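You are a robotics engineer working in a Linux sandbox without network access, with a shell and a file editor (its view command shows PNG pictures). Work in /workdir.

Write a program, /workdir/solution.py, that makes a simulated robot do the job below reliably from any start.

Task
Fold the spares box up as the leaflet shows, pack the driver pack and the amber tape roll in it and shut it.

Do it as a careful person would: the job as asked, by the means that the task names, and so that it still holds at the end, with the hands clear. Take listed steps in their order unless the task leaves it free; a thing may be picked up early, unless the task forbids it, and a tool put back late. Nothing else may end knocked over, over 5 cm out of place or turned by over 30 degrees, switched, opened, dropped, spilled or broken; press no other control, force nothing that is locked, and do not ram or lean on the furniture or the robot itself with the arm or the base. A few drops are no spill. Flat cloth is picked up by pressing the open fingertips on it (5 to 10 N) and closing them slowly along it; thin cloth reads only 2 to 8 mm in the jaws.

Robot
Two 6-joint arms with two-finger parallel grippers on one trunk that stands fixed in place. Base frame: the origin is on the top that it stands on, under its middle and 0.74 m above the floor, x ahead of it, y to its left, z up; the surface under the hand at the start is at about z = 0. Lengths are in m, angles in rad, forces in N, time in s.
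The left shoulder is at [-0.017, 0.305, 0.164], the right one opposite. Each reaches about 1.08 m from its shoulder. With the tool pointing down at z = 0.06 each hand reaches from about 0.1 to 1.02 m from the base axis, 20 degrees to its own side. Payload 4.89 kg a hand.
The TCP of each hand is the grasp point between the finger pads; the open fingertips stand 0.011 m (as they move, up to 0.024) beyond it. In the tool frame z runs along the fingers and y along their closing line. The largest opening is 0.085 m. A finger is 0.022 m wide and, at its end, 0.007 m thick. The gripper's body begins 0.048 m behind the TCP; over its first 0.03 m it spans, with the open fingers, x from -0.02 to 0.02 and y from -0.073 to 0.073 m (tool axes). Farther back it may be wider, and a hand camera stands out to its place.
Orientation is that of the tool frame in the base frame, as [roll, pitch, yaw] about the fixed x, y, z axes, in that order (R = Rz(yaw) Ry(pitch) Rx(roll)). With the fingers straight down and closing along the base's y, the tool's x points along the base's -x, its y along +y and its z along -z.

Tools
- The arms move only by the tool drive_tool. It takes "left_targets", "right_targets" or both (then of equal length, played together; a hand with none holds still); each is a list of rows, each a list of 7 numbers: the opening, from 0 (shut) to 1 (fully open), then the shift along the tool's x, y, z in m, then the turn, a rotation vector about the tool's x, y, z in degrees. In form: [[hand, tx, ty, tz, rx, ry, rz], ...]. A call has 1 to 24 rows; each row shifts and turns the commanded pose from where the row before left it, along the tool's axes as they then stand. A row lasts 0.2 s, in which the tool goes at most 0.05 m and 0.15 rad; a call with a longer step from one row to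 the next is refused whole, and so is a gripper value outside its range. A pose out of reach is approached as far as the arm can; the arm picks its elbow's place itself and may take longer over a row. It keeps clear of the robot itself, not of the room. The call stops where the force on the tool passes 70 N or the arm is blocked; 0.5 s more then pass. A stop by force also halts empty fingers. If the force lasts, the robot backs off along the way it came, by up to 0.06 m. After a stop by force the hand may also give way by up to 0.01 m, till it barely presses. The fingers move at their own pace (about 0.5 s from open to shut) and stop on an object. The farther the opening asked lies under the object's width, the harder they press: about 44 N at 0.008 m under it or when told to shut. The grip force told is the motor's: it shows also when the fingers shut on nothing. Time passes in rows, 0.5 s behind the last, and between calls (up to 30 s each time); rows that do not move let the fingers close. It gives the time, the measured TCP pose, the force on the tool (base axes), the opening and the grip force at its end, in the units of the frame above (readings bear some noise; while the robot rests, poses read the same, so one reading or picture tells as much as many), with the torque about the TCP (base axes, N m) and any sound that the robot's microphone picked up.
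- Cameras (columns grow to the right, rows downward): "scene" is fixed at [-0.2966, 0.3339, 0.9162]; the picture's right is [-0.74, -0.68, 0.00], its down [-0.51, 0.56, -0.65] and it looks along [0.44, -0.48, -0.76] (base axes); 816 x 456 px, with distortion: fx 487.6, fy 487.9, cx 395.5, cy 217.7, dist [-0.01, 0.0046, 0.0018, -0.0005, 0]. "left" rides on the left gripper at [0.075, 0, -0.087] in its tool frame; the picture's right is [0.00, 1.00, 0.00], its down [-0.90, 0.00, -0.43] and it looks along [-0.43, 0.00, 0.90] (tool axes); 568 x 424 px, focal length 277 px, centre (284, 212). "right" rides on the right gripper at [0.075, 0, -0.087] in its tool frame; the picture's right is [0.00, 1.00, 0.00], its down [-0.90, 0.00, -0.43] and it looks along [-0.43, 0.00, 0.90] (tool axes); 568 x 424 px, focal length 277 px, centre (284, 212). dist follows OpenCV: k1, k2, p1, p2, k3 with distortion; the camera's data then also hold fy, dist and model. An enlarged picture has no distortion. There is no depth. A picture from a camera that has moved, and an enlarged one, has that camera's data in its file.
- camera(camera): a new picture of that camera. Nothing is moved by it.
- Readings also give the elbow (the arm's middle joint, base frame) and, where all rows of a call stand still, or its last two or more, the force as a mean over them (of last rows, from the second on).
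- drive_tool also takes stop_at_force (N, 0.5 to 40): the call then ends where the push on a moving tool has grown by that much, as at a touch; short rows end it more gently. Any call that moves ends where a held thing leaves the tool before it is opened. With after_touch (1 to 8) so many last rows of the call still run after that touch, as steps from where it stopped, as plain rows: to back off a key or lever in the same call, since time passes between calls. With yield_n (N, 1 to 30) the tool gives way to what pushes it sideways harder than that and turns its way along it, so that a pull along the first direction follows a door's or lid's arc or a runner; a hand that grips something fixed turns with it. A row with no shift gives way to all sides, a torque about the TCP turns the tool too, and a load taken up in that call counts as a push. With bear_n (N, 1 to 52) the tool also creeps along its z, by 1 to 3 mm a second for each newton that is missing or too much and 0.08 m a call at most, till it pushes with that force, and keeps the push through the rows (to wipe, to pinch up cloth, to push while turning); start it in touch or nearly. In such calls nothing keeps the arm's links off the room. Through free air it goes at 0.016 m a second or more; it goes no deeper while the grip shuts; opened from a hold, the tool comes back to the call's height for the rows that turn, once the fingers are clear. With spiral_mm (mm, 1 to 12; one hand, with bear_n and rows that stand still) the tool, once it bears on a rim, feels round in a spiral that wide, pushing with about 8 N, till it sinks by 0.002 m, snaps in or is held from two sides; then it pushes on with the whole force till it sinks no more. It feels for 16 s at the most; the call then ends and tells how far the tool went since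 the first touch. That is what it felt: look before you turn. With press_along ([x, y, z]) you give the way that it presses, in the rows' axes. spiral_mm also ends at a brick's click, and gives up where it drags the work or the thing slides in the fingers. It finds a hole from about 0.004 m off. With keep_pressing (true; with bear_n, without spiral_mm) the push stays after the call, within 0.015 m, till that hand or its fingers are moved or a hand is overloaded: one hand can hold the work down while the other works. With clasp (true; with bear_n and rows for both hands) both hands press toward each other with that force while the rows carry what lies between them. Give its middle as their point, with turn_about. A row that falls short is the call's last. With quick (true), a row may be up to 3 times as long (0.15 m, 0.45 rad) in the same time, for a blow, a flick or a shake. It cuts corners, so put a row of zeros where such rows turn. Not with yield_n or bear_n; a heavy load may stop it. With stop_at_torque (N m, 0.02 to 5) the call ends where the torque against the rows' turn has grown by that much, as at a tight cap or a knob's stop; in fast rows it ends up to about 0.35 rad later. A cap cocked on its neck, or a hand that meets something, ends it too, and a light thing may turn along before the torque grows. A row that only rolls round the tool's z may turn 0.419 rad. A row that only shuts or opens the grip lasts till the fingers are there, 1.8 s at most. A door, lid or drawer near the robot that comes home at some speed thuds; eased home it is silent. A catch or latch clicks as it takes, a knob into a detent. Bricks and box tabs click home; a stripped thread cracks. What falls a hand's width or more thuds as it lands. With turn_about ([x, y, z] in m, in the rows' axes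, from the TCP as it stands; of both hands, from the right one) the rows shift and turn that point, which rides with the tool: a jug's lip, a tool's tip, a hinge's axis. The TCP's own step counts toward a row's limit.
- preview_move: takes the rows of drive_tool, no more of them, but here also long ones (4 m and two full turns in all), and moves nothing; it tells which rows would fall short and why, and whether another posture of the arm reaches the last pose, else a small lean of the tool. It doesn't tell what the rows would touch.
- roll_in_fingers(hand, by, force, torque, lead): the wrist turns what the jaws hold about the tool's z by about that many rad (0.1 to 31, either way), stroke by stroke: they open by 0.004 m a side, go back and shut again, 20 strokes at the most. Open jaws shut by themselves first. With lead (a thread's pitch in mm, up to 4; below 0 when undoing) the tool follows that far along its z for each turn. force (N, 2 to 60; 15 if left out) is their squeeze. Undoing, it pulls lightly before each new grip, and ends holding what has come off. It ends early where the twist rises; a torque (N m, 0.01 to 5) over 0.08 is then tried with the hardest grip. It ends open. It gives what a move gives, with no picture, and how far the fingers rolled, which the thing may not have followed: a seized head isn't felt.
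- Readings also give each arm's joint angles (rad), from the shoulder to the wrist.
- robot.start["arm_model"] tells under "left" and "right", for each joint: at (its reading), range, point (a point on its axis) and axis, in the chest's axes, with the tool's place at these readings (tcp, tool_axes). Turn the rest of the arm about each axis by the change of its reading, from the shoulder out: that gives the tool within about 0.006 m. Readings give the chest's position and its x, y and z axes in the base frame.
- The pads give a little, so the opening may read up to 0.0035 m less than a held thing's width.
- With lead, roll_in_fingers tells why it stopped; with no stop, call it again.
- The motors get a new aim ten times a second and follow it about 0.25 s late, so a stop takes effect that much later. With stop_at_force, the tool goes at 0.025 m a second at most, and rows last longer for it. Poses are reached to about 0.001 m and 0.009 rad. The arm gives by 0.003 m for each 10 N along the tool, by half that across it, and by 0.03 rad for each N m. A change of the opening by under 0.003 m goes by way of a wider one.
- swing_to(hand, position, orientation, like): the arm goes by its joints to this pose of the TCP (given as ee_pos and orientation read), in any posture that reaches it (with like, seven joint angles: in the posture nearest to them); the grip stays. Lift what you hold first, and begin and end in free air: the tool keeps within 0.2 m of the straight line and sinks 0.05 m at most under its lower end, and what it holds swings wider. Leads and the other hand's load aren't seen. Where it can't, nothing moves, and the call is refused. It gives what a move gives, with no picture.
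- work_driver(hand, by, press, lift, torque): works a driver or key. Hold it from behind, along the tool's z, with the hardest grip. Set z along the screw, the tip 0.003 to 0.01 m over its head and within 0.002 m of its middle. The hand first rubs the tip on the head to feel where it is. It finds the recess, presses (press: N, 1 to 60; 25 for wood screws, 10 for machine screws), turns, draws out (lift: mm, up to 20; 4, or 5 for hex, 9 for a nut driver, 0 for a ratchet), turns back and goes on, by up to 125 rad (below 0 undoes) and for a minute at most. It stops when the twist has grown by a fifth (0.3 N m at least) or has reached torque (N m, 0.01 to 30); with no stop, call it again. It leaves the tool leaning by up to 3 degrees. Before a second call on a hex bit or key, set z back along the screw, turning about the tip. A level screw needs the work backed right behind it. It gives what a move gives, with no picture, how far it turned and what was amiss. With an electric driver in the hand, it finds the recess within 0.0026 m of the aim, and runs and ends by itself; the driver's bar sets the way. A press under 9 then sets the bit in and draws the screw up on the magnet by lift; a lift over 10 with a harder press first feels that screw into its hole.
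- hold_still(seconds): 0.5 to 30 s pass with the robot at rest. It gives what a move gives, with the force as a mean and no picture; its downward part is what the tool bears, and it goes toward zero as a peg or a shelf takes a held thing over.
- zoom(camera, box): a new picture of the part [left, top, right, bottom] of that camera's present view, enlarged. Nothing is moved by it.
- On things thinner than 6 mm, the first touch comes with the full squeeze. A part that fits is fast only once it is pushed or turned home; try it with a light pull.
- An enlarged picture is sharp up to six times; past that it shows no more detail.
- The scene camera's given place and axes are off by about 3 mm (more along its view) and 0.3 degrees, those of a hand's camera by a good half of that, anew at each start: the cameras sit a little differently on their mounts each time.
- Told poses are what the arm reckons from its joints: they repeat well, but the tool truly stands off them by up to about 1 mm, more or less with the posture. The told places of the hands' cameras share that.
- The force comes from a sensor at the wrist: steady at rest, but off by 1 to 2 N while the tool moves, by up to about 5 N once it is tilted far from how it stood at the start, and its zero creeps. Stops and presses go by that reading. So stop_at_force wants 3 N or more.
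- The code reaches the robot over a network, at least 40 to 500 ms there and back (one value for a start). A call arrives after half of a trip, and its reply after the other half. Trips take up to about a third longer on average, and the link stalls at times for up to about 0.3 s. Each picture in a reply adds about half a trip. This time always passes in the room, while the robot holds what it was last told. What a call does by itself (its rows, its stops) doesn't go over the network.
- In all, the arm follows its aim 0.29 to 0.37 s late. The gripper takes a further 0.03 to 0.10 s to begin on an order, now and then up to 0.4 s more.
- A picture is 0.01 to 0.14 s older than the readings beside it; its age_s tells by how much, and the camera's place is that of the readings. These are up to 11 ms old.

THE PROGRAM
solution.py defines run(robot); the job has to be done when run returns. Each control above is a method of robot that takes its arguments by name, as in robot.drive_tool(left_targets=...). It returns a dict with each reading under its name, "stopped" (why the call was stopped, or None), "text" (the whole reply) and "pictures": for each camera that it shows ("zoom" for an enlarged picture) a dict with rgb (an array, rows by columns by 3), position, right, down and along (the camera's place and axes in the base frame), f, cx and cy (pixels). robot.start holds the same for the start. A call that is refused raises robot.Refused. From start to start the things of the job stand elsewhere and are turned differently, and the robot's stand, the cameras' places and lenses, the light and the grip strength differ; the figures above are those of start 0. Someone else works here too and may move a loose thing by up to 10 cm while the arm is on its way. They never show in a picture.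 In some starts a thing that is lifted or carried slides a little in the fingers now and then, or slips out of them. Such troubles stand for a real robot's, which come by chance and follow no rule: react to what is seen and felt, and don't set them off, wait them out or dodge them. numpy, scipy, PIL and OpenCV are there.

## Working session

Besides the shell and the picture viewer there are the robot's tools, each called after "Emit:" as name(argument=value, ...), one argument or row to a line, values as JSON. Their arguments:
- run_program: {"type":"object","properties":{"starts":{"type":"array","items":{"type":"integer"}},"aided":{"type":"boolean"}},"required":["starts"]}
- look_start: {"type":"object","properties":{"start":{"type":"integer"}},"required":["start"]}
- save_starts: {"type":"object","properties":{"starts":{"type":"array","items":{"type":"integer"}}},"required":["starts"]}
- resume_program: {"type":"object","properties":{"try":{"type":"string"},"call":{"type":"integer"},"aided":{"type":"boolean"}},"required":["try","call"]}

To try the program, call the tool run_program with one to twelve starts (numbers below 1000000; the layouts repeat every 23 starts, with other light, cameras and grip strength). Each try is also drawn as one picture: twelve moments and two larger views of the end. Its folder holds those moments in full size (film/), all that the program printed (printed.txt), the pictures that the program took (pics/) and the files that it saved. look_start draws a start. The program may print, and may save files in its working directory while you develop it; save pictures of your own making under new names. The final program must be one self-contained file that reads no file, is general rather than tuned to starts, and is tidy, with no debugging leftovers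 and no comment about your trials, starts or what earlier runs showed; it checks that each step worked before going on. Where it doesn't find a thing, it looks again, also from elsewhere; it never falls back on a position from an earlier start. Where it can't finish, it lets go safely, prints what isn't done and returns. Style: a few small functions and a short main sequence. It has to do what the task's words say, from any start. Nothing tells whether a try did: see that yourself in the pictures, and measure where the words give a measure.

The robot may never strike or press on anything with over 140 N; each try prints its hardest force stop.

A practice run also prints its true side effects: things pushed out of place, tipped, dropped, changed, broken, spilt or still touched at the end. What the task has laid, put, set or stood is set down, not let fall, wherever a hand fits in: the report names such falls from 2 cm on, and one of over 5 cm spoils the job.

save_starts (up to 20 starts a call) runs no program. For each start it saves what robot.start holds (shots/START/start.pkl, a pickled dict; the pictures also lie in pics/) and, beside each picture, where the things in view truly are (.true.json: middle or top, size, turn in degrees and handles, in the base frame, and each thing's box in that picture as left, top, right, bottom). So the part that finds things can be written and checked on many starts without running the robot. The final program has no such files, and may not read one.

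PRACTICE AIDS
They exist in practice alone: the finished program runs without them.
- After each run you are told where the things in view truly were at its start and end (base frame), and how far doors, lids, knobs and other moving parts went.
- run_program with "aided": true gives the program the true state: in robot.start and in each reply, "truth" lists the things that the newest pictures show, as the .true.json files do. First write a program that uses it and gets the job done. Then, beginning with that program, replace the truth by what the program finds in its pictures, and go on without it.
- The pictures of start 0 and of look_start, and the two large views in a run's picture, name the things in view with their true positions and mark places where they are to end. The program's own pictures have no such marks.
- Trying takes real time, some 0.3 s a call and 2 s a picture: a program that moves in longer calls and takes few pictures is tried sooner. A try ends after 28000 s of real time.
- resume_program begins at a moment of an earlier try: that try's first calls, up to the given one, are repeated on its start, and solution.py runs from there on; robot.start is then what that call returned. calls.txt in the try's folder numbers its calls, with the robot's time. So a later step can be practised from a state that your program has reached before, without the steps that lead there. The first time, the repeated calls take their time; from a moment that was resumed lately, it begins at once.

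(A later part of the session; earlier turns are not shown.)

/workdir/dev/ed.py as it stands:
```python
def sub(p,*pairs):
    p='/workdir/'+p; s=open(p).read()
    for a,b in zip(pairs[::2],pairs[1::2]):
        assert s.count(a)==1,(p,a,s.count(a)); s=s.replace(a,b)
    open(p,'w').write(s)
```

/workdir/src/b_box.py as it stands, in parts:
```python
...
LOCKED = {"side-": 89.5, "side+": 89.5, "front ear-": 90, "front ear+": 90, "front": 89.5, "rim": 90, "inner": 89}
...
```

```bash
cd /workdir && cat src/e_strokes.py src/f_plan.py
```

```text
# ---------------------------------------------------------------- strokes
# A stroke is a list of legs (poses in the blank's frame, metres a row); a leg without poses is a
# pause in seconds. BREAK parts its phases, FEEL sets the push on the blank's front edge by the force
# sensor, and EASY makes sure that nothing is jammed. Each function lists the ways to do its job,
# for the planner to choose from.

HOVER, WALL_TOP, FRONT_FACE = 0.085, 0.0539, -0.0832
BREAK, FEEL, EASY = ([], 0), ([], 0.5), ([], 0.5)
GENTLY = 0.0016     # metres a row where the fingers meet something hard


def phases(stroke):
    return [list(legs) for is_break, legs in itertools.groupby(stroke, lambda leg: leg is BREAK) if not is_break]


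def touch_pose(point, R, push, gap=0.0):
    """The pose that puts the fingertips' foremost corner or edge along `push` at the point."""
    ahead = R.T @ push
    ahead = np.where(abs(ahead) > 0.05, np.sign(ahead), 0)
    corner = [ahead[0] * FINGER_WIDE / 2, ahead[1] * (gap / 2 + FINGER_THICK), tip_depth(gap)]
    return np.asarray(point) - R @ corner, R, gap


def tip_pose(point, R, gap=0.0):
    """The pose that has the point between the fingertips."""
    return np.asarray(point) - tip_depth(gap) * R[:, 2], R, gap


def above(pose, height=HOVER):
    return shifted(pose, max(height + tip_depth(pose[2]) - pose[0][2], 0) * Z)


def arc(crease, way, radius, degrees):
    return crease + radius * (np.cos(np.radians(degrees)) * way + np.sin(np.radians(degrees)) * Z)


def sprung(degrees):
    """About where a crease comes to rest after it was folded this far."""
    return max(0.6 * (degrees - 15), 0)


def press_stroke(pose, depth=0.01):
    """Stands the shut fingers on the card and bears on it; then lets go."""
    near, clear = shifted(pose, 0.01 * Z), shifted(pose, 0.01 * Z - 0.08 * pose[1][:, 2])
    return [([clear, near], 0.04), ([shifted(pose, -depth * Z)], GENTLY), BREAK, ([near], 0.004), ([clear], 0.04)]


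def hold_strokes(spots, *shapes):
    """Ways to hold the blank down at one of these spots, clear of the panels in these shapes."""
    raised = np.concatenate([box_spheres((0, 0, 0), folds, 0.009) for folds in shapes])
    leans = [(0, 0)] + [(22, toward) for toward in range(0, 360, 45)]
    for (x, y), (lean, toward), yaw in itertools.product(spots, leans, range(0, 360, 90)):
        stroke = press_stroke(touch_pose([x, y, CARD], down(toward + yaw, lean, toward), -Z))
        if gaps(hand_spheres(fine_steps(stroke[0][0][:1] + stroke[1][0], 0.02, 1)[:-1]), raised).min() > 0.005:
            yield stroke


def pry_legs(crease, way, length, R, upto, push=0.007):
    """Pushes on a flat panel's edge and takes it up by friction, so that it stays off the table."""
    at = lambda point: touch_pose(point - 0.003 * Z, R, -way)
    outside = at(crease + (length + 0.006) * way)
    rise = [at(arc(crease, way, length - push, a)) for a in np.linspace(0, upto, 1 + upto // 9)]
    return [([above(outside), shifted(outside, 0.007 * Z)], 0.04), ([outside], 0.001), (rise[:1] * 3, GENTLY),
            (rise, 0.004), ([at(crease + (length + 0.006) * way + 0.8 * length * Z)], 0.012)]


def carry_legs(crease, way, length, R, upto):
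    """Gets under the edge of a panel that stands off the table and takes it over to `upto`."""
    def at(a):
        face = CARD / 2 * (np.sin(np.radians(a)) * way - np.cos(np.radians(a)) * Z)
        tip = arc(crease, way, length - 0.002, a) - 0.01 * Z if a < 90 else arc(crease, way, length - 0.012, a)
        return touch_pose(np.maximum(tip + face, [-1, -1, 0.003]), R, -way)

    outside = touch_pose(crease + (length + 0.006) * way + 0.0015 * Z, R, -way)
    over = [at(a) for a in np.linspace(np.degrees(0.012 / length), upto, 2 + int(upto / 13))]
    back = [shifted(at(a), 0.004 * way) for a in np.linspace(upto - 20, sprung(upto) - 8, 4)]
    return [([outside], 0.03), (over + over[-1:], 0.01), (back + [above(shifted(back[-1], 0.008 * way))], 0.03)]


def fold_strokes(name, folds, upto, pause):
    """Ways to overbend a side wall, a wing or the flap."""
    _, crease, way, outline = PANELS[name]
    length = ((outline - crease) @ way).max()
    for along, flip in itertools.product((-0.02, 0.02), (0, 180)):
        R, at = down(np.degrees(np.arctan2(way[1], way[0])) + flip), crease + along * abs(np.cross(way, Z))
        catch, over, back = carry_legs(at, way, length, R, upto)
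        begin = pry_legs(at, way, length, R, 55) if folds.get(name, 0) < 15 else [([above(catch[0][0])], 0.04)]
        yield begin + [catch, over, ([], pause), back]


def ear_strokes(name, folds, upto, pause):
    """Ways to overbend an ear, pushing low and far out so that its wall stays up, and to set that square again."""
    _, crease, way, _ = PANELS[name]
    corners = np.array([[x * 0.011, y * 0.012, z] for x in (-1, 1) for y in (-1, 1) for z in (-0.006, -0.022)])
    for yaw in range(0, 360, 45):
        R, path = down(yaw), []
        for a in [-18, *np.linspace(5, upto, 12), upto - 35, sprung(upto) + 10, sprung(upto) - 20]:
            frame, shift = panel_frame(name, {**folds, name: a})
            outward = -frame[:, 2]
            spot = frame @ (crease * [0.945, 1, 1] + 0.044 * way - CARD / 2 * Z) + shift
            ahead, level = -corners @ R.T @ outward, outward * [1, 1, 0]
            along = np.average(corners @ R.T @ frame @ way, weights=np.exp(ahead / 0.002))
            path.append(tip_pose(spot + ahead.max() * level / (level @ level) - along * frame @ way, R))
        inward = -np.sign(crease[0]) * X
        beside, square = (touch_pose(0.8 * crease * Y + 0.04 * Z - out * inward, R, inward) for out in (0.115, 0.0885))
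        yield [([above(path[0]), path[0]], 0.04), (path[1:-3], 0.016), ([], pause),
               (path[-3:] + [above(path[-1]), above(beside), beside], 0.04), ([square, square], 0.012), ([beside, above(beside)], 0.04)]


def on_inner(front, rim, inner, radius, yaw, lean=0, gap=0.0):
    """The pose with the inward finger on the inner wall's back, this far from its crease.
    With gap None the other finger is at the front wall."""
    frame, shift = panel_frame("inner", {"front": front, "rim": rim, "inner": inner})
    tilt = turn(X, lean)
    profile = np.array([[0, 0, 0], [0, FINGER_THICK, 0], [0, 0.0125, 0.007]]) @ tilt.T
    pad = frame @ (PANELS["inner"][1] - radius * Y - CARD / 2 * Z) + shift - profile[np.argmax(profile @ frame[:, 2])]
    gap = (pad[1] - FRONT_FACE + 0.002) / tilt[1, 1] if gap is None else gap
    return tip_pose(pad - gap / 2 * tilt[:, 1], down(yaw, lean, -90), gap)


def hook_strokes():
    """Ways to raise the front wall, straddle the lower of its two top creases and kink that one."""
    crease, length = PANELS["front"][1], 0.1058
    for yaw, sideways in itertools.product((0, 180), (90, 270)):
        def astride(front, lean, gap, past=0.01):
            R = down(yaw, lean, 90)
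            return tip_pose(folded("rim", {"front": front}, PANELS["rim"][1]) + past * R[:, 2], R, gap)

        over = [astride(30, -25, 0.06, -0.075), astride(25, -25, 0.06, -0.03), astride(65, -20, 0.04, -0.02),
                astride(68, -20, 0.025)]
        kink = [astride(front, lean, 0.011) for front, lean in [(68, -20), (60, -5), (50, 10)]]
        bend = [astride(front, lean, 0.011, -0.015) for front, lean in [(45, 10), (25, 20), (12, 32)]]
        back = [astride(20, -5, 0.03, past) for past in (-0.015, -0.075)]
        pry = pry_legs(crease, -Y, length, down(sideways), 78, 0.0045)
        yield pry[:3] + [FEEL] + pry[3:] + [(over, 0.02), (kink, 0.008), (bend, 0.01), ([], 8), (back, 0.02)]


def tuck_strokes():
    """Ways to roll the inner wall over, pinch it to the front wall, rake its tabs to their slots and press them home."""
    for yaw in (0, 180):
        R = down(yaw)
        jaw = lambda gap: tip_pose([0, FRONT_FACE + gap / 2, 0.014], R, gap)
        raise_up = [on_inner(*at, 0.036, yaw, 30, 0.055) for at in [(5, 40, 0), (25, 50, 3), (45, 55, 5), (65, 58, 5), (85, 62, 5)]]
        roll = [on_inner(90, rim, inner, 0.033, yaw, lean, None) for rim, inner, lean in
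                [(80, 6, 30), (90, 10, 30), (92, 25, 30), (92, 40, 26), (90, 55, 18), (90, 65, 8)]]
        shut, loose = shifted(jaw(0.01), 0, 0.0), shifted(jaw(0.01), 0, 0.03)
        rim = tip_pose([0, -0.076, WALL_TOP], R)
        yield [([shifted(raise_up[0], 0.05 * Z)] + raise_up, 0.012), *[([p], 0.008) for p in roll],
               ([jaw(gap) for gap in np.linspace(0.026, 0.01, 4)] + [shut, shut], 0.005),
               ([shifted(shut, up * Z - out * Y) for out, up in [(0.003, 0.004), (0.007, 0.004), (0.007, 0), (0, 0), (0, -0.009)]], GENTLY),
               ([loose, loose, above(loose, 0.07), above(shut, 0.07), above(shut, 0.07), shifted(rim, 0.008 * Z)], 0.03),
               ([shifted(rim, -0.014 * Z)] * 2, GENTLY),
               ([shifted(rim, 0.004 * Z)], 0.004), ([above(rim)], 0.04)]


def loosen_strokes():
    """Ways to lift the lid by a wing, so that the back wall's crease gives before the lid's."""
    for side, yaw, lean in itertools.product((1, -1), (90, 270), (0, 20)):
        def at(back, gap):
            frame, shift = panel_frame("back", {"back": back})
            p, R, _ = tip_pose([side * 0.0818, 0.225, 0.02], down(yaw, lean, 90))
            return frame @ p + shift, frame @ R, gap
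        yield [([above(at(0, 0.028)), at(0, 0.028)], 0.04), ([at(a, 0.0) for a in (0, *range(0, 43, 6))], 0.03),
               ([at(42, 0.028), shifted(at(42, 0.028), 0.04 * Z)], 0.03)]


def lid_strokes():
    """Ways for the hand at the back to raise the back wall and push the lid down, in stages."""
    R = down(90, 25, 90)
    behind = lambda y, z, lean: touch_pose([0, y, z], down(90, lean, 90), -Y)

    def push(*angles):
        frames = [panel_frame("lid", {"back": 89, "lid": a}) for a in angles]
        return [touch_pose(frame @ (PANELS["lid"][1] + (0.07 if a < 62 else 0.048) * Y - CARD / 2 * Z) + shift, R,
                           -Y if a < 62 else Y - Z) for a, (frame, shift) in zip(angles, frames)]

    for lean in (0, -15):
        rise = [behind(y - 0.0004 * lean, z, lean) for y, z in
                [(0.315 - 0.0006 * lean, 0.006), (0.281, 0.004), (0.278, 0.017), (0.27, 0.043), (0.255, 0.075)]]
        rise += [behind(*at) for at in [(0.238, 0.104, lean / 2), (0.2, 0.135, 0), (0.15, 0.15, 5), (0.115, 0.13, 25), (0.0835, 0.122, 25)]]
        yield [([above(rise[0], 0.13), rise[0]], 0.04), (rise, 0.01), (push(10, 20, 30, 40, 50, 58), 0.01), EASY, BREAK,
               (push(65), 0.003), BREAK, (push(73, 82), 0.003), BREAK, ([above(push(82)[0], 0.12)], 0.02)]


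def guide_strokes():
    """Ways for the hand at the front to hold the tray, steer the flap in and press the lid home."""
    R, upright = down(-90, 22, -90), down(-90, 8, -90)
    hold = press_stroke(shifted(tip_pose([0, FRONT_FACE, WALL_TOP], R), 0.004 * R[:, 0]), 0.009)
    guide = lambda *spots: [touch_pose([0, y, z], upright, Y) for y, z in spots]
    on_lid = lambda *heights: [touch_pose([0, -0.053, WALL_TOP + z], R, -Z) for z in heights]
    yield hold[:-1] + [(guide((-0.11, 0.085)), 0.012), BREAK,
                       (guide((-0.088, 0.085), (-0.078, 0.078), (-0.07, 0.07), (-0.07, 0.06)), 0.005), BREAK,
                       (guide((-0.09, 0.062), (-0.09, 0.115)) + on_lid(0.06, 0.035), 0.01),
                       (on_lid(0.002), 0.004), ([], 10), BREAK, (on_lid(0.012), GENTLY), (on_lid(0.07), 0.02)]


def handle_strokes(folds):
    """Ways to pinch an upright wall, to slide the box by it."""
    walls = [([side * 0.0863, y, 0.025], 90) for side, name in ((-1, "side-"), (1, "side+"))
             if 70 < folds.get(name, 0) < 110 for y in (-0.04, 0.04)]
    if folds.get("inner", 0) > 80:
        walls.append(([0, -0.0783, 0.025], 0))
    for (spot, yaw), flip, lean in itertools.product(walls, (0, 180), (0, 25, -25)):
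        shut = tip_pose(spot, down(yaw + flip, lean, yaw))
        loose = shifted(shut, 0, 0.04)
        if lean * spot[1] <= 0:
            yield [([above(loose), loose], 0.04), ([shut, shifted(shut, 0.001 * Z)], 0.01), BREAK,
                   ([shut, loose, above(loose)], 0.04)]


def grip_strokes(width, lean):
    """Ways to reach for a low thing across its y axis, take it, set it down and let it go."""
    for yaw, sign in itertools.product((0, 180), (1, -1) if lean else [1]):
        firm = tip_pose([0, 0, 0.004 + FINGER_WIDE / 2 * np.sin(np.radians(lean))], down(yaw, sign * lean, yaw), width)
        wide, shut, loose = (shifted(firm, 0, gap) for gap in (width + 0.03, 0.0, width + 0.012))
        yield [([above(wide, 0.11), shifted(wide, 0.02 * Z)], 0.03), ([wide], 0.004), BREAK,
               ([shut, shut, above(shut, 0.075)], 0.02), BREAK,
               ([above(shut, 0.075), shifted(shut, 0.014 * Z)], 0.02), ([shifted(shut, 0.002 * Z)], GENTLY), BREAK,
               ([shifted(loose, 0.002 * Z)] * 2 + [above(loose, 0.11)], 0.03)]


# ---------------------------------------------------------------- planning

# step -> (how far its panel is overbent, where it then rests, seconds that it is held to set, the least that will do)
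BENDS = {"side": (149, 85, 28, 77), "front ear": (143, 82, 12, 55), "back ear": (155, 90, 12, 60),
         "wing": (162, 93, 12, 90), "flap": (134, 68, 0.5, 50)}
STAGES = [["side-", "side+"], ["front ear-", "front ear+", "back ear-", "back ear+"], ["hook"], ["tuck"],
          ["wing-", "wing+", "flap"], ["loosen"], [PACK, ROLL], ["shut"]]
BERTHS = {PACK: (0.031, 0.008, 0), ROLL: (-0.04, 0.0, 0)}      # in the box's frame
ROOMY, SNUG, TIGHT = 0.024, 0.017, 0.012
WORK_RADIUS = 0.66


def in_base(box, poses):
    spin = turn(Z, box[2])
    return [(spin @ p + [box[0], box[1], 0.0], spin @ R, gap) for p, R, gap in poses]


def berth(box, name):
    return np.array([*place(box, BERTHS[name])[:2], box[2]])


def after(step, folds):
    """The shape that a step is to leave."""
    if step.rstrip("+-") in BENDS:
        return {**folds, step: BENDS[step.rstrip("+-")][1]}
    return {**folds, **{"hook": {"front": 25, "rim": 55, "inner": 2}, "tuck": LOCKED, "loosen": {"back": 10},
                        "shut": SHUT}.get(step, {})}


def steps_left(rig):
    """Stage by stage, the steps that the box still needs, by its measured folds and the clicks of its tabs."""
    at = lambda *names: sum(rig.folds.get(name, 0) for name in names)
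    done = {step: at(step) > BENDS[step.rstrip("+-")][3] for step in CREASES if step.rstrip("+-") in BENDS}
    for mark in "-+":
        done["side" + mark] |= done["front ear" + mark] or done["back ear" + mark]
    for step in ("wing-", "wing+", "flap", "loosen"):
        done[step] = done.get(step) or at("back") > 3 or rig.packed
    done["tuck"] = rig.clicks >= 2 and at("front") > 78
    done["hook"] = at("front") > 12 and at("rim", "inner") > 28
    done.update({name: name in rig.packed for name in BERTHS})
    done["shut"] = at("back") > 80 and at("back", "lid") > 174
    stages = [[step for step in stage if not done[step]] for stage in STAGES]
    return [stage for stage in stages if stage]


def ways_to(step, folds):
    """The strokes for the working hand and those for the helping hand."""
    kind, side = step.rstrip("+-"), 1 if step.endswith("+") else -1
    if kind == "shut":
        return list(lid_strokes()), list(guide_strokes())
    if kind in ("hook", "tuck", "loosen"):
        strokes = {"hook": hook_strokes, "tuck": tuck_strokes, "loosen": loosen_strokes}[kind]()
        spots = [(0, -0.01)] if kind == "loosen" else [(0, 0.045), (0, 0.115)]
        return list(strokes), list(hold_strokes(spots, folds))
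    upto = BENDS[kind][0] + 4 * (folds.get(step, 0) > 50)
    end = -1 if kind == "front ear" else 1
    spots = {"side": [(-side * 0.05, -0.025), (-side * 0.05, 0.025)], "flap": [(0, 0.175), (0, 0.2)],
             "wing": [(-side * 0.045, 0.18), (-side * 0.045, 0.25)]}.get(kind, [(-side * 0.03, -end * 0.04), (0, -end * 0.115)])
    strokes = (ear_strokes if "ear" in kind else fold_strokes)(step, folds, upto, BENDS[kind][2])
    return list(strokes), list(hold_strokes(spots, folds, {**folds, step: upto}))


class Choice:
    """Strokes to choose from, with their key poses stacked for checking them all at once."""

    def __init__(self, strokes):
        self.strokes = strokes
        keys = [key_poses(stroke) for stroke in strokes]
        count = max(map(len, keys), default=0)
        keys = [poses + poses[-1:] * (count - len(poses)) for poses in keys]
        self.places, self.axes = (np.array([[pose[i] for pose in poses] for poses in keys]) for i in (0, 1))
        self.gap = max((pose[2] for poses in keys for pose in poses), default=0.0)

    def check(self, hand, box, room):
        """Of the strokes in reach: their numbers, first joint angles, spheres and clearance."""
        q = joints_for(hand, place(box, self.places), turn(Z, box[2]) @ self.axes)
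        usable = np.flatnonzero(abs(q[..., 5] - q[:, :1, 5]).max(1) < np.pi)
        spheres = arm_spheres(hand, q[usable], self.gap)
        return usable, q[usable, 0], spheres, room.arm_gaps(spheres).min(-1)


def key_poses(stroke):
    """The first pose of a stroke and those others that differ enough to be checked each."""
    poses = [pose for leg, _ in stroke for pose in leg]
    ends = np.array([np.r_[p, p - TOOL * R[:, 2]] for p, R, _ in poses])
    apart, keys = cdist(ends, ends), [0]
    while apart[keys].min(0).max() > 0.035:
        keys.append(apart[keys].min(0).argmax())
    return [poses[i] for i in keys]


def pair_up(rig, box, works, helps, enough=None):
    """The clearest pairing of a working and a helping stroke: (clearance, working hand, its stroke, the other's).
    With `enough`, the first one that is so clear."""
    best, best_score = (-1.0, None, None, None), -1.0
    for hand in HANDS:
        numbers, starts, spheres, clear = works.check(hand, box, rig.room)
        if not (clear >= (enough or TIGHT)).any():
            continue
        mates, mate_starts, mate_spheres, mate_clear = helps.check(other(hand), box, rig.room)
        mate_effort = abs(mate_starts - rig.joints(other(hand))).sum(1)
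        for i in np.flatnonzero(clear >= (enough or TIGHT)):
            cost = 0.0012 * (mate_effort + abs(starts[i] - rig.joints(hand)).sum())
            limit = np.minimum(mate_clear, min(clear[i], ROOMY))
            hopeful = np.flatnonzero((limit >= (enough or TIGHT)) & (limit - cost > best_score))
            for pose in spheres[i, ::-1]:
                limit[hopeful] = np.minimum(limit[hopeful], gaps(mate_spheres[hopeful], pose).min(-1))
                hopeful = hopeful[limit[hopeful] >= (enough or TIGHT)]
            for j in hopeful:
                if limit[j] - cost[j] > best_score:
                    best, best_score = (limit[j], hand, works.strokes[numbers[i]], helps.strokes[mates[j]]), limit[j] - cost[j]
            if enough and best[1]:
                return best
    return best


def rehearsal():
    """For each step: the strokes of both hands and the card that stands or sweeps above the table."""
    folds, steps = {}, {}
    for stage in (stage for stage in STAGES if PACK not in stage):
        for step in stage:
            shape = folds
            for sibling in stage:
                shape = shape if sibling == step else after(sibling, shape)
            moving = {"hook": "front", "tuck": "front", "loosen": "back", "shut": "back"}.get(step, step)
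            swept = [box_spheres((0, 0, 0), {**shape, moving: a}, 0.03, 0.003) for a in (10, 45, 90)]
            steps[step] = (*map(Choice, ways_to(step, shape)), np.concatenate(swept))
        folds = after(step, shape)
    return steps


STEPS = rehearsal()


def moved(box, spheres):
    return np.c_[place(box, spheres[:, :3]), spheres[:, 3]]


def card_room(rig, box, card):
    """How clear the card's spheres are of the room, the robot's feet and the table's edge, with the box here."""
    card = moved(box, card)
    return min(on_map(rig.room.to_edge, box) - 0.05, gaps(card[card[:, 2] > CARD], FEET), rig.room.gaps(card),
               WORK_RADIUS - np.hypot(card[:, 0], card[:, 1]).max())


def step_fits(rig, box, step, enough):
    """Whether the step can be done with the box here, with so much clearance."""
    if step in BERTHS:
        return solo(rig, list(grip_strokes(SIZES[step][1], 0)), [berth(box, step)])[0] > enough
    works, helps, swept = STEPS[step]
    pressed = PANELS["lid" if step.rstrip("+-") in ("wing", "flap") else "floor"][3]
    return (on_map(rig.room.to_edge, place(box, pressed)).min() > enough - TIGHT and card_room(rig, box, swept) > enough - 0.006
            and pair_up(rig, box, works, helps, enough)[1] is not None)


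def steps_that_fit(rig, box, stages, enough):
    """How many of the steps to come can be done with the box here."""
    count = 0
    for stage in stages:
        fit = sum(step_fits(rig, box, step, enough) for step in stage)
        count += fit
        if fit < len(stage):
            break
    return count


def slides(rig, stages, turning, margin):
    """Ways (lists of places) along which the box could slide, those to the most useful places first."""
    card, weight = box_spheres((0, 0, 0), rig.folds, 0.04, 0), np.array([1, 1, 0.003])
    places, rooms, parents = rig.box[None], [min(card_room(rig, rig.box, card), margin)], [0]
    for _ in range(2500 if turning else 700):
        wish = rig.random.uniform([0.03, -0.3, rig.box[2] - 90 * turning], [0.42, 0.3, rig.box[2] + 90 * turning])
        apart = np.linalg.norm((places - wish) * weight, axis=1)
        near = apart.argmin()
        new = places[near] + (wish - places[near]) * min(0.02 / apart[near], 1)
        room = min(card_room(rig, new, card), margin)
        if room >= rooms[near]:
            places, rooms, parents = np.vstack([places, new]), rooms + [room], parents + [near]
    effort = np.linalg.norm((places - rig.box) * weight, axis=1)
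    for enough in (ROOMY, SNUG):
        found = []
        for i in np.argsort(effort * rig.random.uniform(0.02, 1, len(places))):
            count = steps_that_fit(rig, places[i], stages, enough)
            found += [(count - 5 * effort[i], i)] if count else []
            if len(found) == 100:
                break
        for _, i in sorted(found, reverse=True):
            way = [i]
            while way[0]:
                way.insert(0, parents[way[0]])
            yield straightened(places[way], weight, lambda box: card_room(rig, box, card) >= margin)


def straightened(way, weight, is_clear):
    """The way with its detours cut, in even steps."""
    result, i = [way[0]], 0
    while i < len(way) - 1:
        for j in range(len(way) - 1, i, -1):
            leg = np.linspace(way[i], way[j], 2 + int(np.linalg.norm((way[j] - way[i]) * weight) / 0.02))[1:]
            if j == i + 1 or all(map(is_clear, leg)):
                break
        result, i = result + list(leg), j
    return np.array(result)


def solo(rig, strokes, way):
    """The hand and stroke that stay clearest with the box at each place of the way: (clearance, hand, stroke)."""
    choice, options = Choice(strokes), []
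    for hand in HANDS:
        clear, joints = np.full((len(way), len(strokes)), -1.0), np.zeros((len(way), len(strokes), 6))
        mate = arm_spheres(other(hand), joints_for(other(hand), *ASIDE[other(hand)][:2]), 0.0)
        for row, angles, box in zip(clear, joints, way):
            usable, q, spheres, room = choice.check(hand, box, rig.room)
            row[usable], angles[usable] = np.minimum(room, gaps(spheres, mate).min(-1)), q
        clear = np.where(abs(np.diff(joints[..., 5], axis=0)).max(0, initial=0) < 2, clear.min(0), -1.0)
        score = np.minimum(clear, 0.04) - 0.002 * abs(joints[0] - rig.joints(hand)).sum(1)
        options.append((score.max(), clear[score.argmax()], hand, strokes[score.argmax()]))
    return max(options, key=lambda option: option[0])[1:]


def viewpoints(hand):
    """Poses to look from: places, axes, joint angles and the arm's spheres."""
    grid = np.array(list(itertools.product(np.arange(0.08, 0.5, 0.06), np.arange(-0.72, 0.35, 0.07), (0.25, 0.36), range(0, 360, 45))))
    places, axes = grid[:, :3] * MIRROR[hand], np.array([down(yaw) for yaw in grid[:, 3]])
    q = joints_for(hand, places, axes)
    usable = ~np.isnan(q).any(1)
    return places[usable], axes[usable], q[usable], arm_spheres(hand, q[usable], 0.0)


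VIEWPOINTS = {hand: viewpoints(hand) for hand in HANDS}


def watch_poses(rig, points, whim=0.0):
    """For both hands, poses that together show the points from near by; `whim` mixes chance in."""
    sides = []
    for hand in HANDS:
        places, axes, q, spheres = VIEWPOINTS[hand]
        eyes = places + axes @ CAMERA_PLACE
        rays = (points - eyes[:, None]) @ axes @ CAMERA_AXES.T
        u, v = rays[..., 0] / rays[..., 2], rays[..., 1] / rays[..., 2]
        sight = ((abs(u) < 0.92) & (abs(v) < 0.68) & ~behind_fingers(u, v + 0.05, 0.0)) / np.linalg.norm(rays, axis=-1) ** 0.5
        cost = 0.02 * abs(q - rig.joints(hand)).max(1) + whim * rig.random.random(len(q))
        best = np.argsort(cost - sight.mean(1) + 9 * (rig.room.arm_gaps(spheres) < 0.03))[:250]
        best = best[rig.room.arm_gaps(spheres[best]) >= 0.03]
        free = [~screened(eyes[i], points, np.r_[FEET, spheres[i, TRUNK_LINKS]]) for i in best]
        sides.append((best, sight[best] * free, cost[best]))
    (lefts, a, cost_a), (rights, b, cost_b) = sides
    score = (np.maximum(a[:, None], b) + 0.3 * np.minimum(a[:, None], b)).mean(-1) - cost_a[:, None] - cost_b
    for i, j in zip(*np.unravel_index(np.argsort(-score, axis=None), score.shape)):
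        picks = dict(zip(HANDS, (lefts[i], rights[j])))
        if gaps(*(VIEWPOINTS[hand][3][k] for hand, k in picks.items())) > 0.04:
            return {hand: (VIEWPOINTS[hand][0][k], VIEWPOINTS[hand][1][k], 0.0) for hand, k in picks.items()}
    return ASIDE
```

```bash
cd /workdir && cat src/g_job.py; dev/s 87
```

```text
# ---------------------------------------------------------------- looking

SURVEY = [((0.38, -0.25), 60), ((0.38, -0.15), 120), ((0.38, -0.25), -30), ((0.22, -0.2), -90), ((0.2, -0.15), 180)]


def look_round(rig):
    """Views from high over the table. Poses that take an elbow out wait till the walls have been seen."""
    views = []
    for hand in HANDS:
        rig.drive(hand, [shifted(above(rig.aim[hand], 0.41), 0, 0.0)])
    for spot, yaw in SURVEY:
        poses = {hand: (np.r_[spot, 0.45] * MIRROR[hand], down(yaw * MIRROR[hand][1]), 0.0) for hand in HANDS}
        rig.gather({hand: pose for hand, pose in poses.items()
                    if rig.room.gaps(arm_spheres(hand, joints_for(hand, *pose[:2]), 0.0)[5:]) > 0.02})
        views += snap(rig)
        if len(views) >= 4:
            rig.room.walls = [side * (table_end(views, side * Y, 0.48) or 1.0) for side in (-1, 1)]
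    return views


def survey(rig):
    """Finds the blank, the table's extent and what else stands on it."""
    views, room = look_round(rig), rig.room
    rig.box = find_blank(views, {})
    for view in views:
        view.layers["other card"][ndimage.binary_dilation(view.silhouette(box_solids(rig.box, {}))[::2, ::2], iterations=5)] = -1
    room.leaflet = find(views, "leaflet")
    for view in views:
        view.hide_leaflet(room.leaflet)
    behind, ahead = table_end(views, -X, 0.03) or 0.07, table_end(views, X, 0.03) or FARTHEST_AHEAD
    x, y = MAP[..., 0], MAP[..., 1]
    room.to_edge = np.minimum.reduce([x + behind, ahead - x, y - room.walls[0], room.walls[1] - y])
    clutter = ndimage.binary_opening(seen_at(views, "other card", MAP + CLUTTER_TOP / 2 * Z) > 0.3, np.ones((15, 15)))
    clutter[0, 0] = True
    room.to_clutter = CELL * ndimage.distance_transform_edt(~clutter)
    room.bare_around = CELL * ndimage.distance_transform_edt((seen_at(views, "grey", MAP) > 0) & (room.to_edge > 0))
    views += look(rig)
    calibrate(rig, views)
    for name in SIZES:
        locate(rig, name, views)


def look(rig, before=None):
    """Brings both cameras over the box and measures its place and its folds, which may still be as `before`."""
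    shapes, views = [rig.folds], []
    if before not in (None, rig.folds):
        shapes += [before, {name: (before.get(name, 0) + rig.folds.get(name, 0)) / 2 for name in CREASES}]
    for count in range(4):
        rig.gather(watch_poses(rig, box_spheres(rig.box, rig.folds, 0.1, 0)[:, :3], 0.3 * count))
        views += snap(rig)
        guesses = [rig.box] + [find_blank(views, shape) for shape in shapes[:2] if count]
        fits = [measure_box(views, guess, shapes + [{}] * (count > 1)) for guess in guesses]
        box, folds = max(fits, key=lambda fit: agreement(views, *fit))
        if agreement(views, box, folds) > 0.92 - 0.04 * count:
            rig.box, rig.folds = box, folds
            return views
    raise Failed("the box isn't seen in a shape that it can have")


def locate(rig, name, views):
    """Notes where a loose thing is; if these views don't show it, looks from elsewhere."""
    around = rig.items.get(name, rig.box)
    for count in range(8):
        if (pose := find(views, name)) is not None:
            rig.items[name] = pose
            return
        reach = np.linspace(-1, 1, 7) * (0.05 + 0.08 * count)
        rig.gather(watch_poses(rig, place(around, lattice(reach, reach)), 0.3 * count))
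        views = snap(rig)
    raise Failed(f"the {name} isn't found")


# ---------------------------------------------------------------- the loose things

EDGE_PUSH, JAMMED, ARM_STIFFNESS = 10.5, 25.0, 3200.0     # N, N, N/m


def start_of(frame, stroke):
    return in_base(frame, stroke[0][0])[0]


def perform(rig, hand, frame, legs):
    unloaded = rig.force(hand)
    for leg in legs:
        poses, amount = leg
        rig.drive(hand, in_base(frame, poses), amount) if poses else rig.wait(amount)
        push, outward = rig.force(hand) - unloaded, heading(frame[2] - 90)
        if leg is FEEL:
            frame = frame + outward * (push @ outward - EDGE_PUSH) / ARM_STIFFNESS
        if leg is EASY and np.linalg.norm(push) > JAMMED:
            raise Failed("the card is jammed")


def back_off(rig):
    """Lets go and lifts both hands clear of the work."""
    for hand in sorted(HANDS, key=lambda hand: -rig.aim[hand][0][2]):
        loose = (*rig.measured(hand), min(rig.opening(hand) + 0.012, FULL_OPEN))
        if loose[0][2] < 0.15:
            with contextlib.suppress(Failed):
                rig.drive(hand, [loose, above(loose, 0.14)], 0.012)


def plan_carry(rig, name, source, targets):
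    """How to take a thing to the first target that allows it (hand, stroke, its frames at both ends), or None."""
    things = rig.obstacles(but=name)
    spins = np.arange(0, 180, 30) - source[2] if name == ROLL else [0]
    for enough, target, lean in itertools.product((ROOMY, 0.006), targets, (0, 15, 30)):
        options = []
        for spin, flip in itertools.product(spins, (0, 180)):
            ends = [np.add(source, [0, 0, spin]), np.add(target, [0, 0, flip])]
            strokes = [stroke for stroke in grip_strokes(SIZES[name][1], lean) if all(
                gaps(hand_spheres(in_base(end, phase[0][0])), things).min() > 0 for end, phase in zip(ends, phases(stroke)[::3]))]
            options += [(*solo(rig, strokes, ends), *ends)] if strokes else []
        best = max(options, key=lambda option: min(option[0], 0.04), default=[-1])
        if best[0] >= enough:
            return best[1:]
    return None


def carry(rig, name, targets):
    """Takes a thing to one of the targets and looks where it has ended; tells whether it was set down, not lost."""
    for _ in range(6):
        if not (plan := plan_carry(rig, name, rig.items[name], targets)):
            raise Failed(f"the {name} can't be reached")
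        hand, stroke, source, target = plan
        reach, take, lower, let_go = phases(stroke)
        rig.gather({hand: start_of(source, reach)})
        if rig.route(hand, start_of(target, lower), name) is None:
            targets = [spot for spot in targets if np.linalg.norm((spot - target)[:2]) > 0.1] or targets
            continue
        locate(rig, name, snap(rig, [hand]))
        off = rig.items[name] - source
        off[2] = wrap(2 * off[2]) / 2 if name == PACK else 0
        if np.linalg.norm(off * [1, 1, 0.001]) < 0.01 and np.allclose(rig.aim[hand][0], start_of(source, reach)[0], atol=0.003):
            break
    else:
        raise Failed(f"the {name} can't be picked up")
    perform(rig, hand, source + off, reach + take)
    if abs(rig.opening(hand) - SIZES[name][1]) > 0.008 or not rig.travel(hand, start_of(target, lower), load=name):
        target = source + off
    if rig.opening(hand) > 0.006:
        rig.items[name] = target
        perform(rig, hand, target, lower)
    if set_down := rig.opening(hand) > 0.006:
        perform(rig, hand, target, let_go)
    else:
        back_off(rig)
    locate(rig, name, snap(rig, [hand]))
    return set_down


def free_spots(rig, name, busy, appeal):
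    """Places for a thing on the bare table, clear of the busy spheres; those of most appeal first."""
    spots = MAP[::8, ::8][rig.room.bare_around[::8, ::8] > 0.06]
    balls = np.c_[spots, np.full(len(spots), 0.045)][:, None]
    taken = np.r_[FEET, rig.obstacles(but=name), busy, box_spheres(rig.box, rig.folds, 0.04, 0)]
    balls = balls[(np.minimum(rig.room.gaps(balls), gaps(balls, taken)) > 0.05) & (np.linalg.norm(spots, axis=1) < WORK_RADIUS + 0.05)]
    balls = sorted(balls, key=lambda ball: -appeal(ball) - 3 * min(on_map(rig.room.bare_around, ball[0]), 0.11))
    return [(*ball[0, :2], rig.items[name][2]) for ball in balls[:90:3]]


def clear_away(rig, busy):
    """Parks the loose things that lie within the busy spheres, well out to the side."""
    for name in list(rig.items) * 3:
        here = rig.items[name][:2]
        if gaps(np.array([[*here, 0.0, 0.045]]), busy) < 0.012:
            appeal = lambda ball: min(gaps(ball, busy), 0.15) + min(abs(ball[0, 1]), 0.45) - 0.4 * np.linalg.norm(ball[0, :2] - here)
            carry(rig, name, free_spots(rig, name, busy, appeal))


def lies_inside(rig, name):
    """Whether a thing lies in the box, clear of where the lid's wings and flap come down."""
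    x, y, yaw = rig.items[name]
    half = abs(turn(Z, (yaw - rig.box[2]) * (name == PACK))) @ SIZES[name] / 2
    return (abs(local(rig.box, [x, y, 0]) - 0.007 * Y) + half < [0.08, 0.072, 1]).all()


def pack(rig, name):
    """Sets a thing down in the open box; if no hand reaches both, first takes it to where the other hand can."""
    targets = [berth(rig.box, name)]
    if not plan_carry(rig, name, rig.items[name], targets):
        spots = free_spots(rig, name, FEET, lambda ball: -np.linalg.norm(ball[0, :2] - rig.box[:2]))
        targets = [spot for spot in spots if plan_carry(rig, name, spot, targets)]
    set_down = carry(rig, name, targets)
    if lies_inside(rig, name) and (set_down or not plan_carry(rig, name, rig.items[name], targets)):
        del rig.items[name]
        rig.packed.add(name)


# ---------------------------------------------------------------- the box

def swept_by(frames, *strokes):
    poses = [pose for frame in frames for stroke in strokes for pose in in_base(frame, key_poses(stroke))]
    return hand_spheres(poses).reshape(-1, 4)


def confirm(rig):
    """Makes sure that the box still lies where it was seen."""
    box = fit_box(snap(rig), rig.box, rig.folds, sizes=(16, 8, 4, 2))[1]
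    if np.linalg.norm((box - rig.box) * [1, 1, 0.002]) > 0.008:
        raise Failed("the box has moved")


def slide_box(rig, stages):
    """Slides the box to where both hands can work on it."""
    handles = list(handle_strokes(rig.folds))
    strokes = handles or list(hold_strokes([(0, 0.05), (0.05, 0), (-0.05, 0), (0, -0.05), (0, 0.2)], rig.folds))
    for way in (way for margin in (TIGHT, 0.005) for way in slides(rig, stages, bool(handles), margin)):
        clear, hand, stroke = solo(rig, strokes, way)
        if clear > TIGHT:
            break
    else:
        raise Failed("there is no room to fold the box")
    clear_away(rig, np.concatenate([swept_by(way, stroke)] + [box_spheres(box, rig.folds, 0.04, 0) for box in way[1:]]))
    rig.gather({hand: start_of(rig.box, stroke)})
    confirm(rig)
    take, let_go = phases(stroke)
    perform(rig, hand, rig.box, take)
    rig.drive(hand, [in_base(box, take[-1][0])[-1] for box in way], 0.015 if handles else 0.005, 0.06)
    rig.box = way[-1]
    perform(rig, hand, rig.box, let_go)


def fold(rig, step):
    """One hand holds the box while the other folds."""
    _, hand, stroke, hold = pair_up(rig, rig.box, *map(Choice, ways_to(step, rig.folds)))
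    if hand is None:
        raise Failed("the hands have no room")
    helper = other(hand)
    clear_away(rig, swept_by([rig.box], stroke))
    rig.gather({hand: start_of(rig.box, stroke), helper: start_of(rig.box, hold)})
    confirm(rig)
    rig.folds = after(step, rig.folds)
    for helping, working in itertools.zip_longest(phases(hold), phases(stroke), fillvalue=[]):
        perform(rig, helper, rig.box, helping)
        perform(rig, hand, rig.box, working)


def attempt(rig, stages, tries):
    """Does the next step, or slides the box to where it can be done, and looks what has come of it."""
    step = next((step for step in stages[0] if step_fits(rig, rig.box, step, TIGHT + 0.001)), None)
    job, before = step or "room for " + stages[0][0], rig.folds
    tries[job] += 1
    if tries[job] > (5 if step else 8):
        raise Failed(f"'{job}' didn't work out")
    try:
        if step is None:
            slide_box(rig, stages)
        elif step in BERTHS:
            pack(rig, step)
        else:
            fold(rig, step)
    except Failed as trouble:
        print(f"Looking again, as {trouble}.")
        back_off(rig)
    views = look(rig, None if step == "tuck" and rig.clicks >= 2 else before)
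    rig.items.update({name: pose for name in rig.items if (pose := find(views, name)) is not None})


def run(robot):
    rig, tries = Rig(robot), collections.Counter()
    try:
        survey(rig)
        while stages := steps_left(rig):
            attempt(rig, stages, tries)
    except (Failed, robot.Refused) as trouble:
        back_off(rig)
        print(f"Stopped, as {trouble}. Not done: {', '.join(sum(steps_left(rig), []))}.")
[13=13] -1.6,-1.0,-0.2 walls [-1. 1.] x -0.11 0.73 clutter 2276 slide pack roll slide {t=193 left passed its limit a [0.1875 0.1225 0.0271]} {t=196 left passed its limit  [0.19   0.125  0.0269]} {t=200 left passed its limit  [0.1881 0.1222 0.0267]} [FAILED in slide_box : the left arm was held up (stopped in row 19 (left hand): the] slide S- S+ {t=330 left passed its limit a [0.0573 0.151  0.0238]} FE- BE- slide FE+ BE+ hook pack tuck cc W- W+ {t=846 left passed its limit a [0.1057 0.1204 0.0266]} flap {t=908 right passed its limit  [ 0.1386 -0.0867  0.024 ]} loosen pack roll shut [end t 1123.8 cpu 54] err 1.3
[15=15] 1.8,0.4,0.8 walls [-1. 1.] x -0.055 0.775 clutter 2267 S- slide pack S+ FE- FE+ BE- BE+ hook<RIM=1/46> tuck cc W- W+ W+ slide flap loosen pack roll shut [end t 1002.3 cpu 57] err 2.7
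[16=16] -4.3,-0.6,-0.2 walls [-1. 1.] x -0.055 0.78 clutter 2280 S- slide pack roll S+ FE- FE+ BE- BE+ hook<RIM=1/46> tuck cc W- W+ {t=667 right passed its limit  [ 0.09   -0.1428  0.0237]} slide flap loosen pack roll shut shut [_run(robot)] [~~~~^^^^^^^] [File "solution.py", line 1460, in run] [attempt(rig, stages, tries)] [~~~~~~~^^^^^^^^^^^^^^^^^^^^] [File "solution.py", line 1451, in attempt] [views = look(rig, None if step == "tuck" and rig.clicks >= 2 else before)] [File "solution.py", line 1541, in g] [try: r=f(*a,**k)] [~^^^^^^^^] [File "solution.py", line 1247, in look] [fits = [measure_box(views, guess, shapes + [{}] * (count > 1)) for guess in guesses]] [~~~~~~~~~~~^^^^^^^^^^^^^^^^^^^^^^^^^^^^^^^^^^^^^^^^^^^] [File "solution.py", line 678, in measure_box] [fixed = list(LOCKED) * (folds.get("inner") == LOCKED["inner"]) + ["wing-", "wing+", "flap"] * (folds.get("lid", 0) > 75)] [~~~~~~~~~~~~~~~~~~~~~~~~~~~^~~~~~~~~~~~~~~~~~~~~~~~~~~~] [TypeError: can't multiply sequence by non-int of type 'numpy.bool'] [] [end t 1027.8 cpu 57] err 2.0
[17=17] -1.8,0.2,0.0 walls [-1. 1.] x -0.11 0.725 clutter 2307 S- slide roll S+ FE- FE+ BE- BE+ hook tuck [l last):] [File "solution.py", line 1569, in run] [try: _run(robot)] [~~~~^^^^^^^] [File "solution.py", line 1460, in run] [attempt(rig, stages, tries)] [~~~~~~~^^^^^^^^^^^^^^^^^^^^] [File "solution.py", line 1451, in attempt] [views = look(rig, None if step == "tuck" and rig.clicks >= 2 else before)] [File "solution.py", line 1541, in g] [try: r=f(*a,**k)] [~^^^^^^^^] [File "solution.py", line 1247, in look] [fits = [measure_box(views, guess, shapes + [{}] * (count > 1)) for guess in guesses]] [~~~~~~~~~~~^^^^^^^^^^^^^^^^^^^^^^^^^^^^^^^^^^^^^^^^^^^] [File "solution.py", line 678, in measure_box] [fixed = list(LOCKED) * (folds.get("inner")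 == LOCKED["inner"]) + ["wing-", "wing+", "flap"] * (folds.get("lid", 0) > 75)] [~~~~~~~~~~~~~^~~~~~~~~~~~~~~~~~~~~~~~~~~~~~~~~~~~~~~~~] [TypeError: can't multiply sequence by non-int of type 'numpy.bool'] [] [end t 624.3 cpu 35] err 1.1
[18=18] 0.6,1.6,1.2 walls [-1. 1.] x -0.06 0.785 clutter 2067 S- slide S+ FE- FE+ BE- BE+ hook {t=416 left passed its limit a [0.221  0.1051 0.024 ]} hook {t=476 left passed its limit a [0.22   0.1085 0.0242]} [l last):] [File "solution.py", line 1569, in run] [try: _run(robot)] [~~~~^^^^^^^] [File "solution.py", line 1460, in run] [attempt(rig, stages, tries)] [~~~~~~~^^^^^^^^^^^^^^^^^^^^] [File "solution.py", line 1451, in attempt] [views = look(rig, None if step == "tuck" and rig.clicks >= 2 else before)] [File "solution.py", line 1541, in g] [try: r=f(*a,**k)] [~^^^^^^^^] [File "solution.py", line 1247, in look] [fits = [measure_box(views, guess, shapes + [{}] * (count > 1)) for guess in guesses]] [~~~~~~~~~~~^^^^^^^^^^^^^^^^^^^^^^^^^^^^^^^^^^^^^^^^^^^] [File "solution.py", line 678, in measure_box] [fixed = list(LOCKED) * (folds.get("inner") == LOCKED["inner"]) + ["wing-", "wing+", "flap"] * (folds.get("lid", 0) > 75)] [~~~~~~~~~~~~~^~~~~~~~~~~~~~~~~~~~~~~~~~~~~~~~~~~~~~~~~] [TypeError: can't multiply sequence by non-int of type 'numpy.bool'] [] [end t 523.5 cpu 33] err 2.3
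[19=19] -0.4,0.2,0.2 walls [-1. 1.] x -0.055 0.78 clutter 1905 S- S+ FE- FE+ slide pack BE- BE+ hook<RIM=1/28> tuck cc W- W+ slide flap loosen pack roll shut [end t 957.9 cpu 52] err 2.1
[20=20](n2 a0.93) -1.4,3.1,0.6 walls [-1. 1.] x -0.055 0.785 clutter 2223 S- S+ FE- slide pack FE+ BE- BE+ hook tuck cc W- W+ slide flap loosen pack roll shut [end t 1109.4 cpu 51] err 2.6
[21=21] -0.3,0.7,1.0 walls [-1. 1.] x -0.11 0.73 clutter 2377 slide S- S+ slide roll FE- BE- BE+ slide pack FE+ hook tuck cc W+ slide pack roll W- flap loosen pack roll [lost] roll shut [end t 1166.2 cpu 69] err 2.1
[22=22] 1.7,0.5,1.4 walls [-1. 1.] x -0.06 0.785 clutter 2090 S- S+ FE- FE+ BE- slide pack BE+ hook tuck cc W- W+ flap loosen pack roll shut [end t 927.0 cpu 48] err 2.4
[24=1] leaflet None None walls [-1. 0.505] x -0.07 0.3 clutter 1 slide pack S- S+ BE- BE+ slide FE- FE+ slide hook slide [l last):] [File "solution.py", line 1569, in run] [try: _run(robot)] [~~~~^^^^^^^] [File "solution.py", line 1460, in run] [attempt(rig, stages, tries)] [~~~~~~~^^^^^^^^^^^^^^^^^^^^] [File "solution.py", line 1451, in attempt] [views = look(rig, None if step == "tuck" and rig.clicks >= 2 else before)] [File "solution.py", line 1541, in g] [try: r=f(*a,**k)] [~^^^^^^^^] [File "solution.py", line 1247, in look] [fits = [measure_box(views, guess, shapes + [{}] * (count > 1)) for guess in guesses]] [~~~~~~~~~~~^^^^^^^^^^^^^^^^^^^^^^^^^^^^^^^^^^^^^^^^^^^] [File "solution.py", line 678, in measure_box] [fixed = list(LOCKED) * (folds.get("inner") == LOCKED["inner"]) + ["wing-", "wing+", "flap"] * (folds.get("lid", 0) > 75)] [~~~~~~~~~~~~~^~~~~~~~~~~~~~~~~~~~~~~~~~~~~~~~~~~~~~~~~] [TypeError: can't multiply sequence by non-int of type 'numpy.bool'] [] [end t 681.8 cpu 39] err 2.0
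[25=2] 2.3,1.4,1.0 walls [-1. 1.] x -0.055 0.785 clutter 2246 S- slide roll S+ FE- FE+ BE- BE+ hook tuck cc W- slide W+ {t=684 right passed its limit  [ 0.1566 -0.171   0.0238]} flap loosen pack roll shut [end t 928.1 cpu 53] err 2.4
[37=14] -2.2,2.0,0.6 walls [-0.555 1. ] x -0.07 0.78 clutter 1900 slide {t=100 left passed its limit a [0.1268 0.2103 0.0292]} S- S+ FE- FE+ slide BE- slide BE+ hook tuck cc slide W- W+ flap loosen pack roll shut [end t 1020.7 cpu 64] err 7.4
```

```bash
cd /workdir/dev && python3 - <<'E'
from ed import sub
sub('src/d_vision.py','''        fixed = list(LOCKED) * (folds.get("inner") == LOCKED["inner"]) + ["wing-", "wing+", "flap"] * (folds.get("lid", 0) > 75)
''','''        fixed = list(LOCKED) if folds.get("inner") == LOCKED["inner"] else []
        fixed += ["wing-", "wing+", "flap"] if folds.get("lid", 0) > 75 else []
''')
E
cd ..; for k in 16 17 18 24; do echo "## $k"; grep -vE "^\s+(File|~|\^|try|attempt|views|fits|fixed)" runs/087_start$k/log.txt | tail -14 | cut -c1-260; done; grep -B3 -A1 "7\.4" runs/087_start37/log.txt | cut -c1-200
```

```text
## 16
   <t=848 p75 0.282,0.092,175 n=2 a=1.00> e=0.6,-0.9,0.1 
   <plan> left [0.438 0.421 0.   ] [  0.322   0.089 355.123] lean 0
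# carry amber tape roll
   <plan> left [0.438 0.421 0.   ] [  0.322   0.089 355.123] lean 0
   <roll p76> [ 0.44   0.422 11.6  ] 0.9,0.4,-53.4
   <roll p77> [ 0.323  0.089 18.4  ] 0.5,-0.9,-42.6
   <t=888 p79 0.282,0.091,175 n=2 a=1.00> e=1.1,-0.4,0.1 
# shut
   <t=957 p83 0.284,0.095,175 n=2 a=1.00> e=0.6,0.4,-0.1 BK=88/88 LID=92/86 FL=88/78
# shut
_run(robot)
TypeError: can't multiply sequence by non-int of type 'numpy.bool'

end t 1027.8 cpu 57
## 17
   <t=345 p29 0.251,0.016,161 n=2 a=0.99> e=0.7,0.4,0.2 FE-=84/80
# front ear+
   <t=391 p33 0.252,0.016,161 n=2 a=0.99> e=0.2,0.1,0.2 FE+=83/80
# back ear-
   <t=437 p37 0.252,0.016,161 n=2 a=0.99> e=1.1,0.4,0.2 BE-=89/90
# back ear+
   <t=489 p41 0.253,0.016,161 n=2 a=0.99> e=-0.5,0.2,0.4 BE+=91/88
# hook
   <t=560 p45 0.253,0.014,161 n=2 a=1.00> e=0.0,0.6,0.2 FR=26/26 RIM=48/43
# tuck
l last):
TypeError: can't multiply sequence by non-int of type 'numpy.bool'

end t 624.3 cpu 35
## 18
   <t=314 p31 0.289,-0.081,200 n=2 a=1.00> e=-1.4,0.7,0.2 FE+=81/72
# back ear-
   <t=359 p35 0.288,-0.081,200 n=2 a=0.99> e=-1.0,0.5,-0.0 BE-=90/88
# back ear+
   <t=399 p39 0.289,-0.081,200 n=2 a=0.99> e=-0.8,-0.6,-0.0 BE+=90/88
# hook
    ! t=416 left stopped in row 7 (left hand): the force on the tool passed its limit a [0.221  0.1051 0.024 ]
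   <t=459 p43 0.289,-0.082,200 n=2 a=0.99> e=-1.1,0.0,-0.0 
# hook
    ! t=476 left stopped in row 4 (left hand): the force on the tool passed its limit a [0.22   0.1085 0.0242]
l last):
TypeError: can't multiply sequence by non-int of type 'numpy.bool'

end t 523.5 cpu 33
## 24
   <t=495 p41 0.180,-0.049,354 n=2 a=0.99> e=-0.1,0.7,0.7 FE-=82/80
# front ear+
   <t=548 p45 0.180,-0.050,354 n=2 a=1.00> e=-0.1,0.2,-0.3 FE+=82/82
# slide
   <goal> [  0.2     0.068 357.252]
   <t=579 p49 0.200,0.067,358 n=2 a=1.00> e=0.4,1.1,0.7 
# hook
   <t=651 p53 0.200,0.068,358 n=2 a=1.00> e=-0.7,2.0,0.7 FR=26/22 RIM=49/50
# slide
   <goal> [  0.193   0.17  359.216]
l last):
TypeError: can't multiply sequence by non-int of type 'numpy.bool'

end t 681.8 cpu 39
   <roll p82> [ 0.32  -0.238  1.6  ] -0.3,1.0,-70.4
   <t=950 p84 0.348,-0.214,38 n=2 a=1.00> e=1.3,1.2,-0.6 
# shut
   <t=1021 p88 0.347,-0.212,39 n=2 a=0.96> e=0.7,7.4,-0.4 BK=88/95 LID=92/86 FL=88/70
end t 1020.7 cpu 64
```

```bash
cd /workdir; grep -n -i -B3 -A3 "stopped" runs/087_start18/calls.txt | cut -c1-330 | head -40; head -3 runs/087_start18/calls.txt | cut -c1-300; ls runs/087_start18 | grep -v pkl
```

```text
1 1.8 s drive_tool
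2 3.2 s drive_tool
3 7.5 s drive_tool
calls.txt
film
film.png
log.txt
pics
printed.txt
solution.py
```

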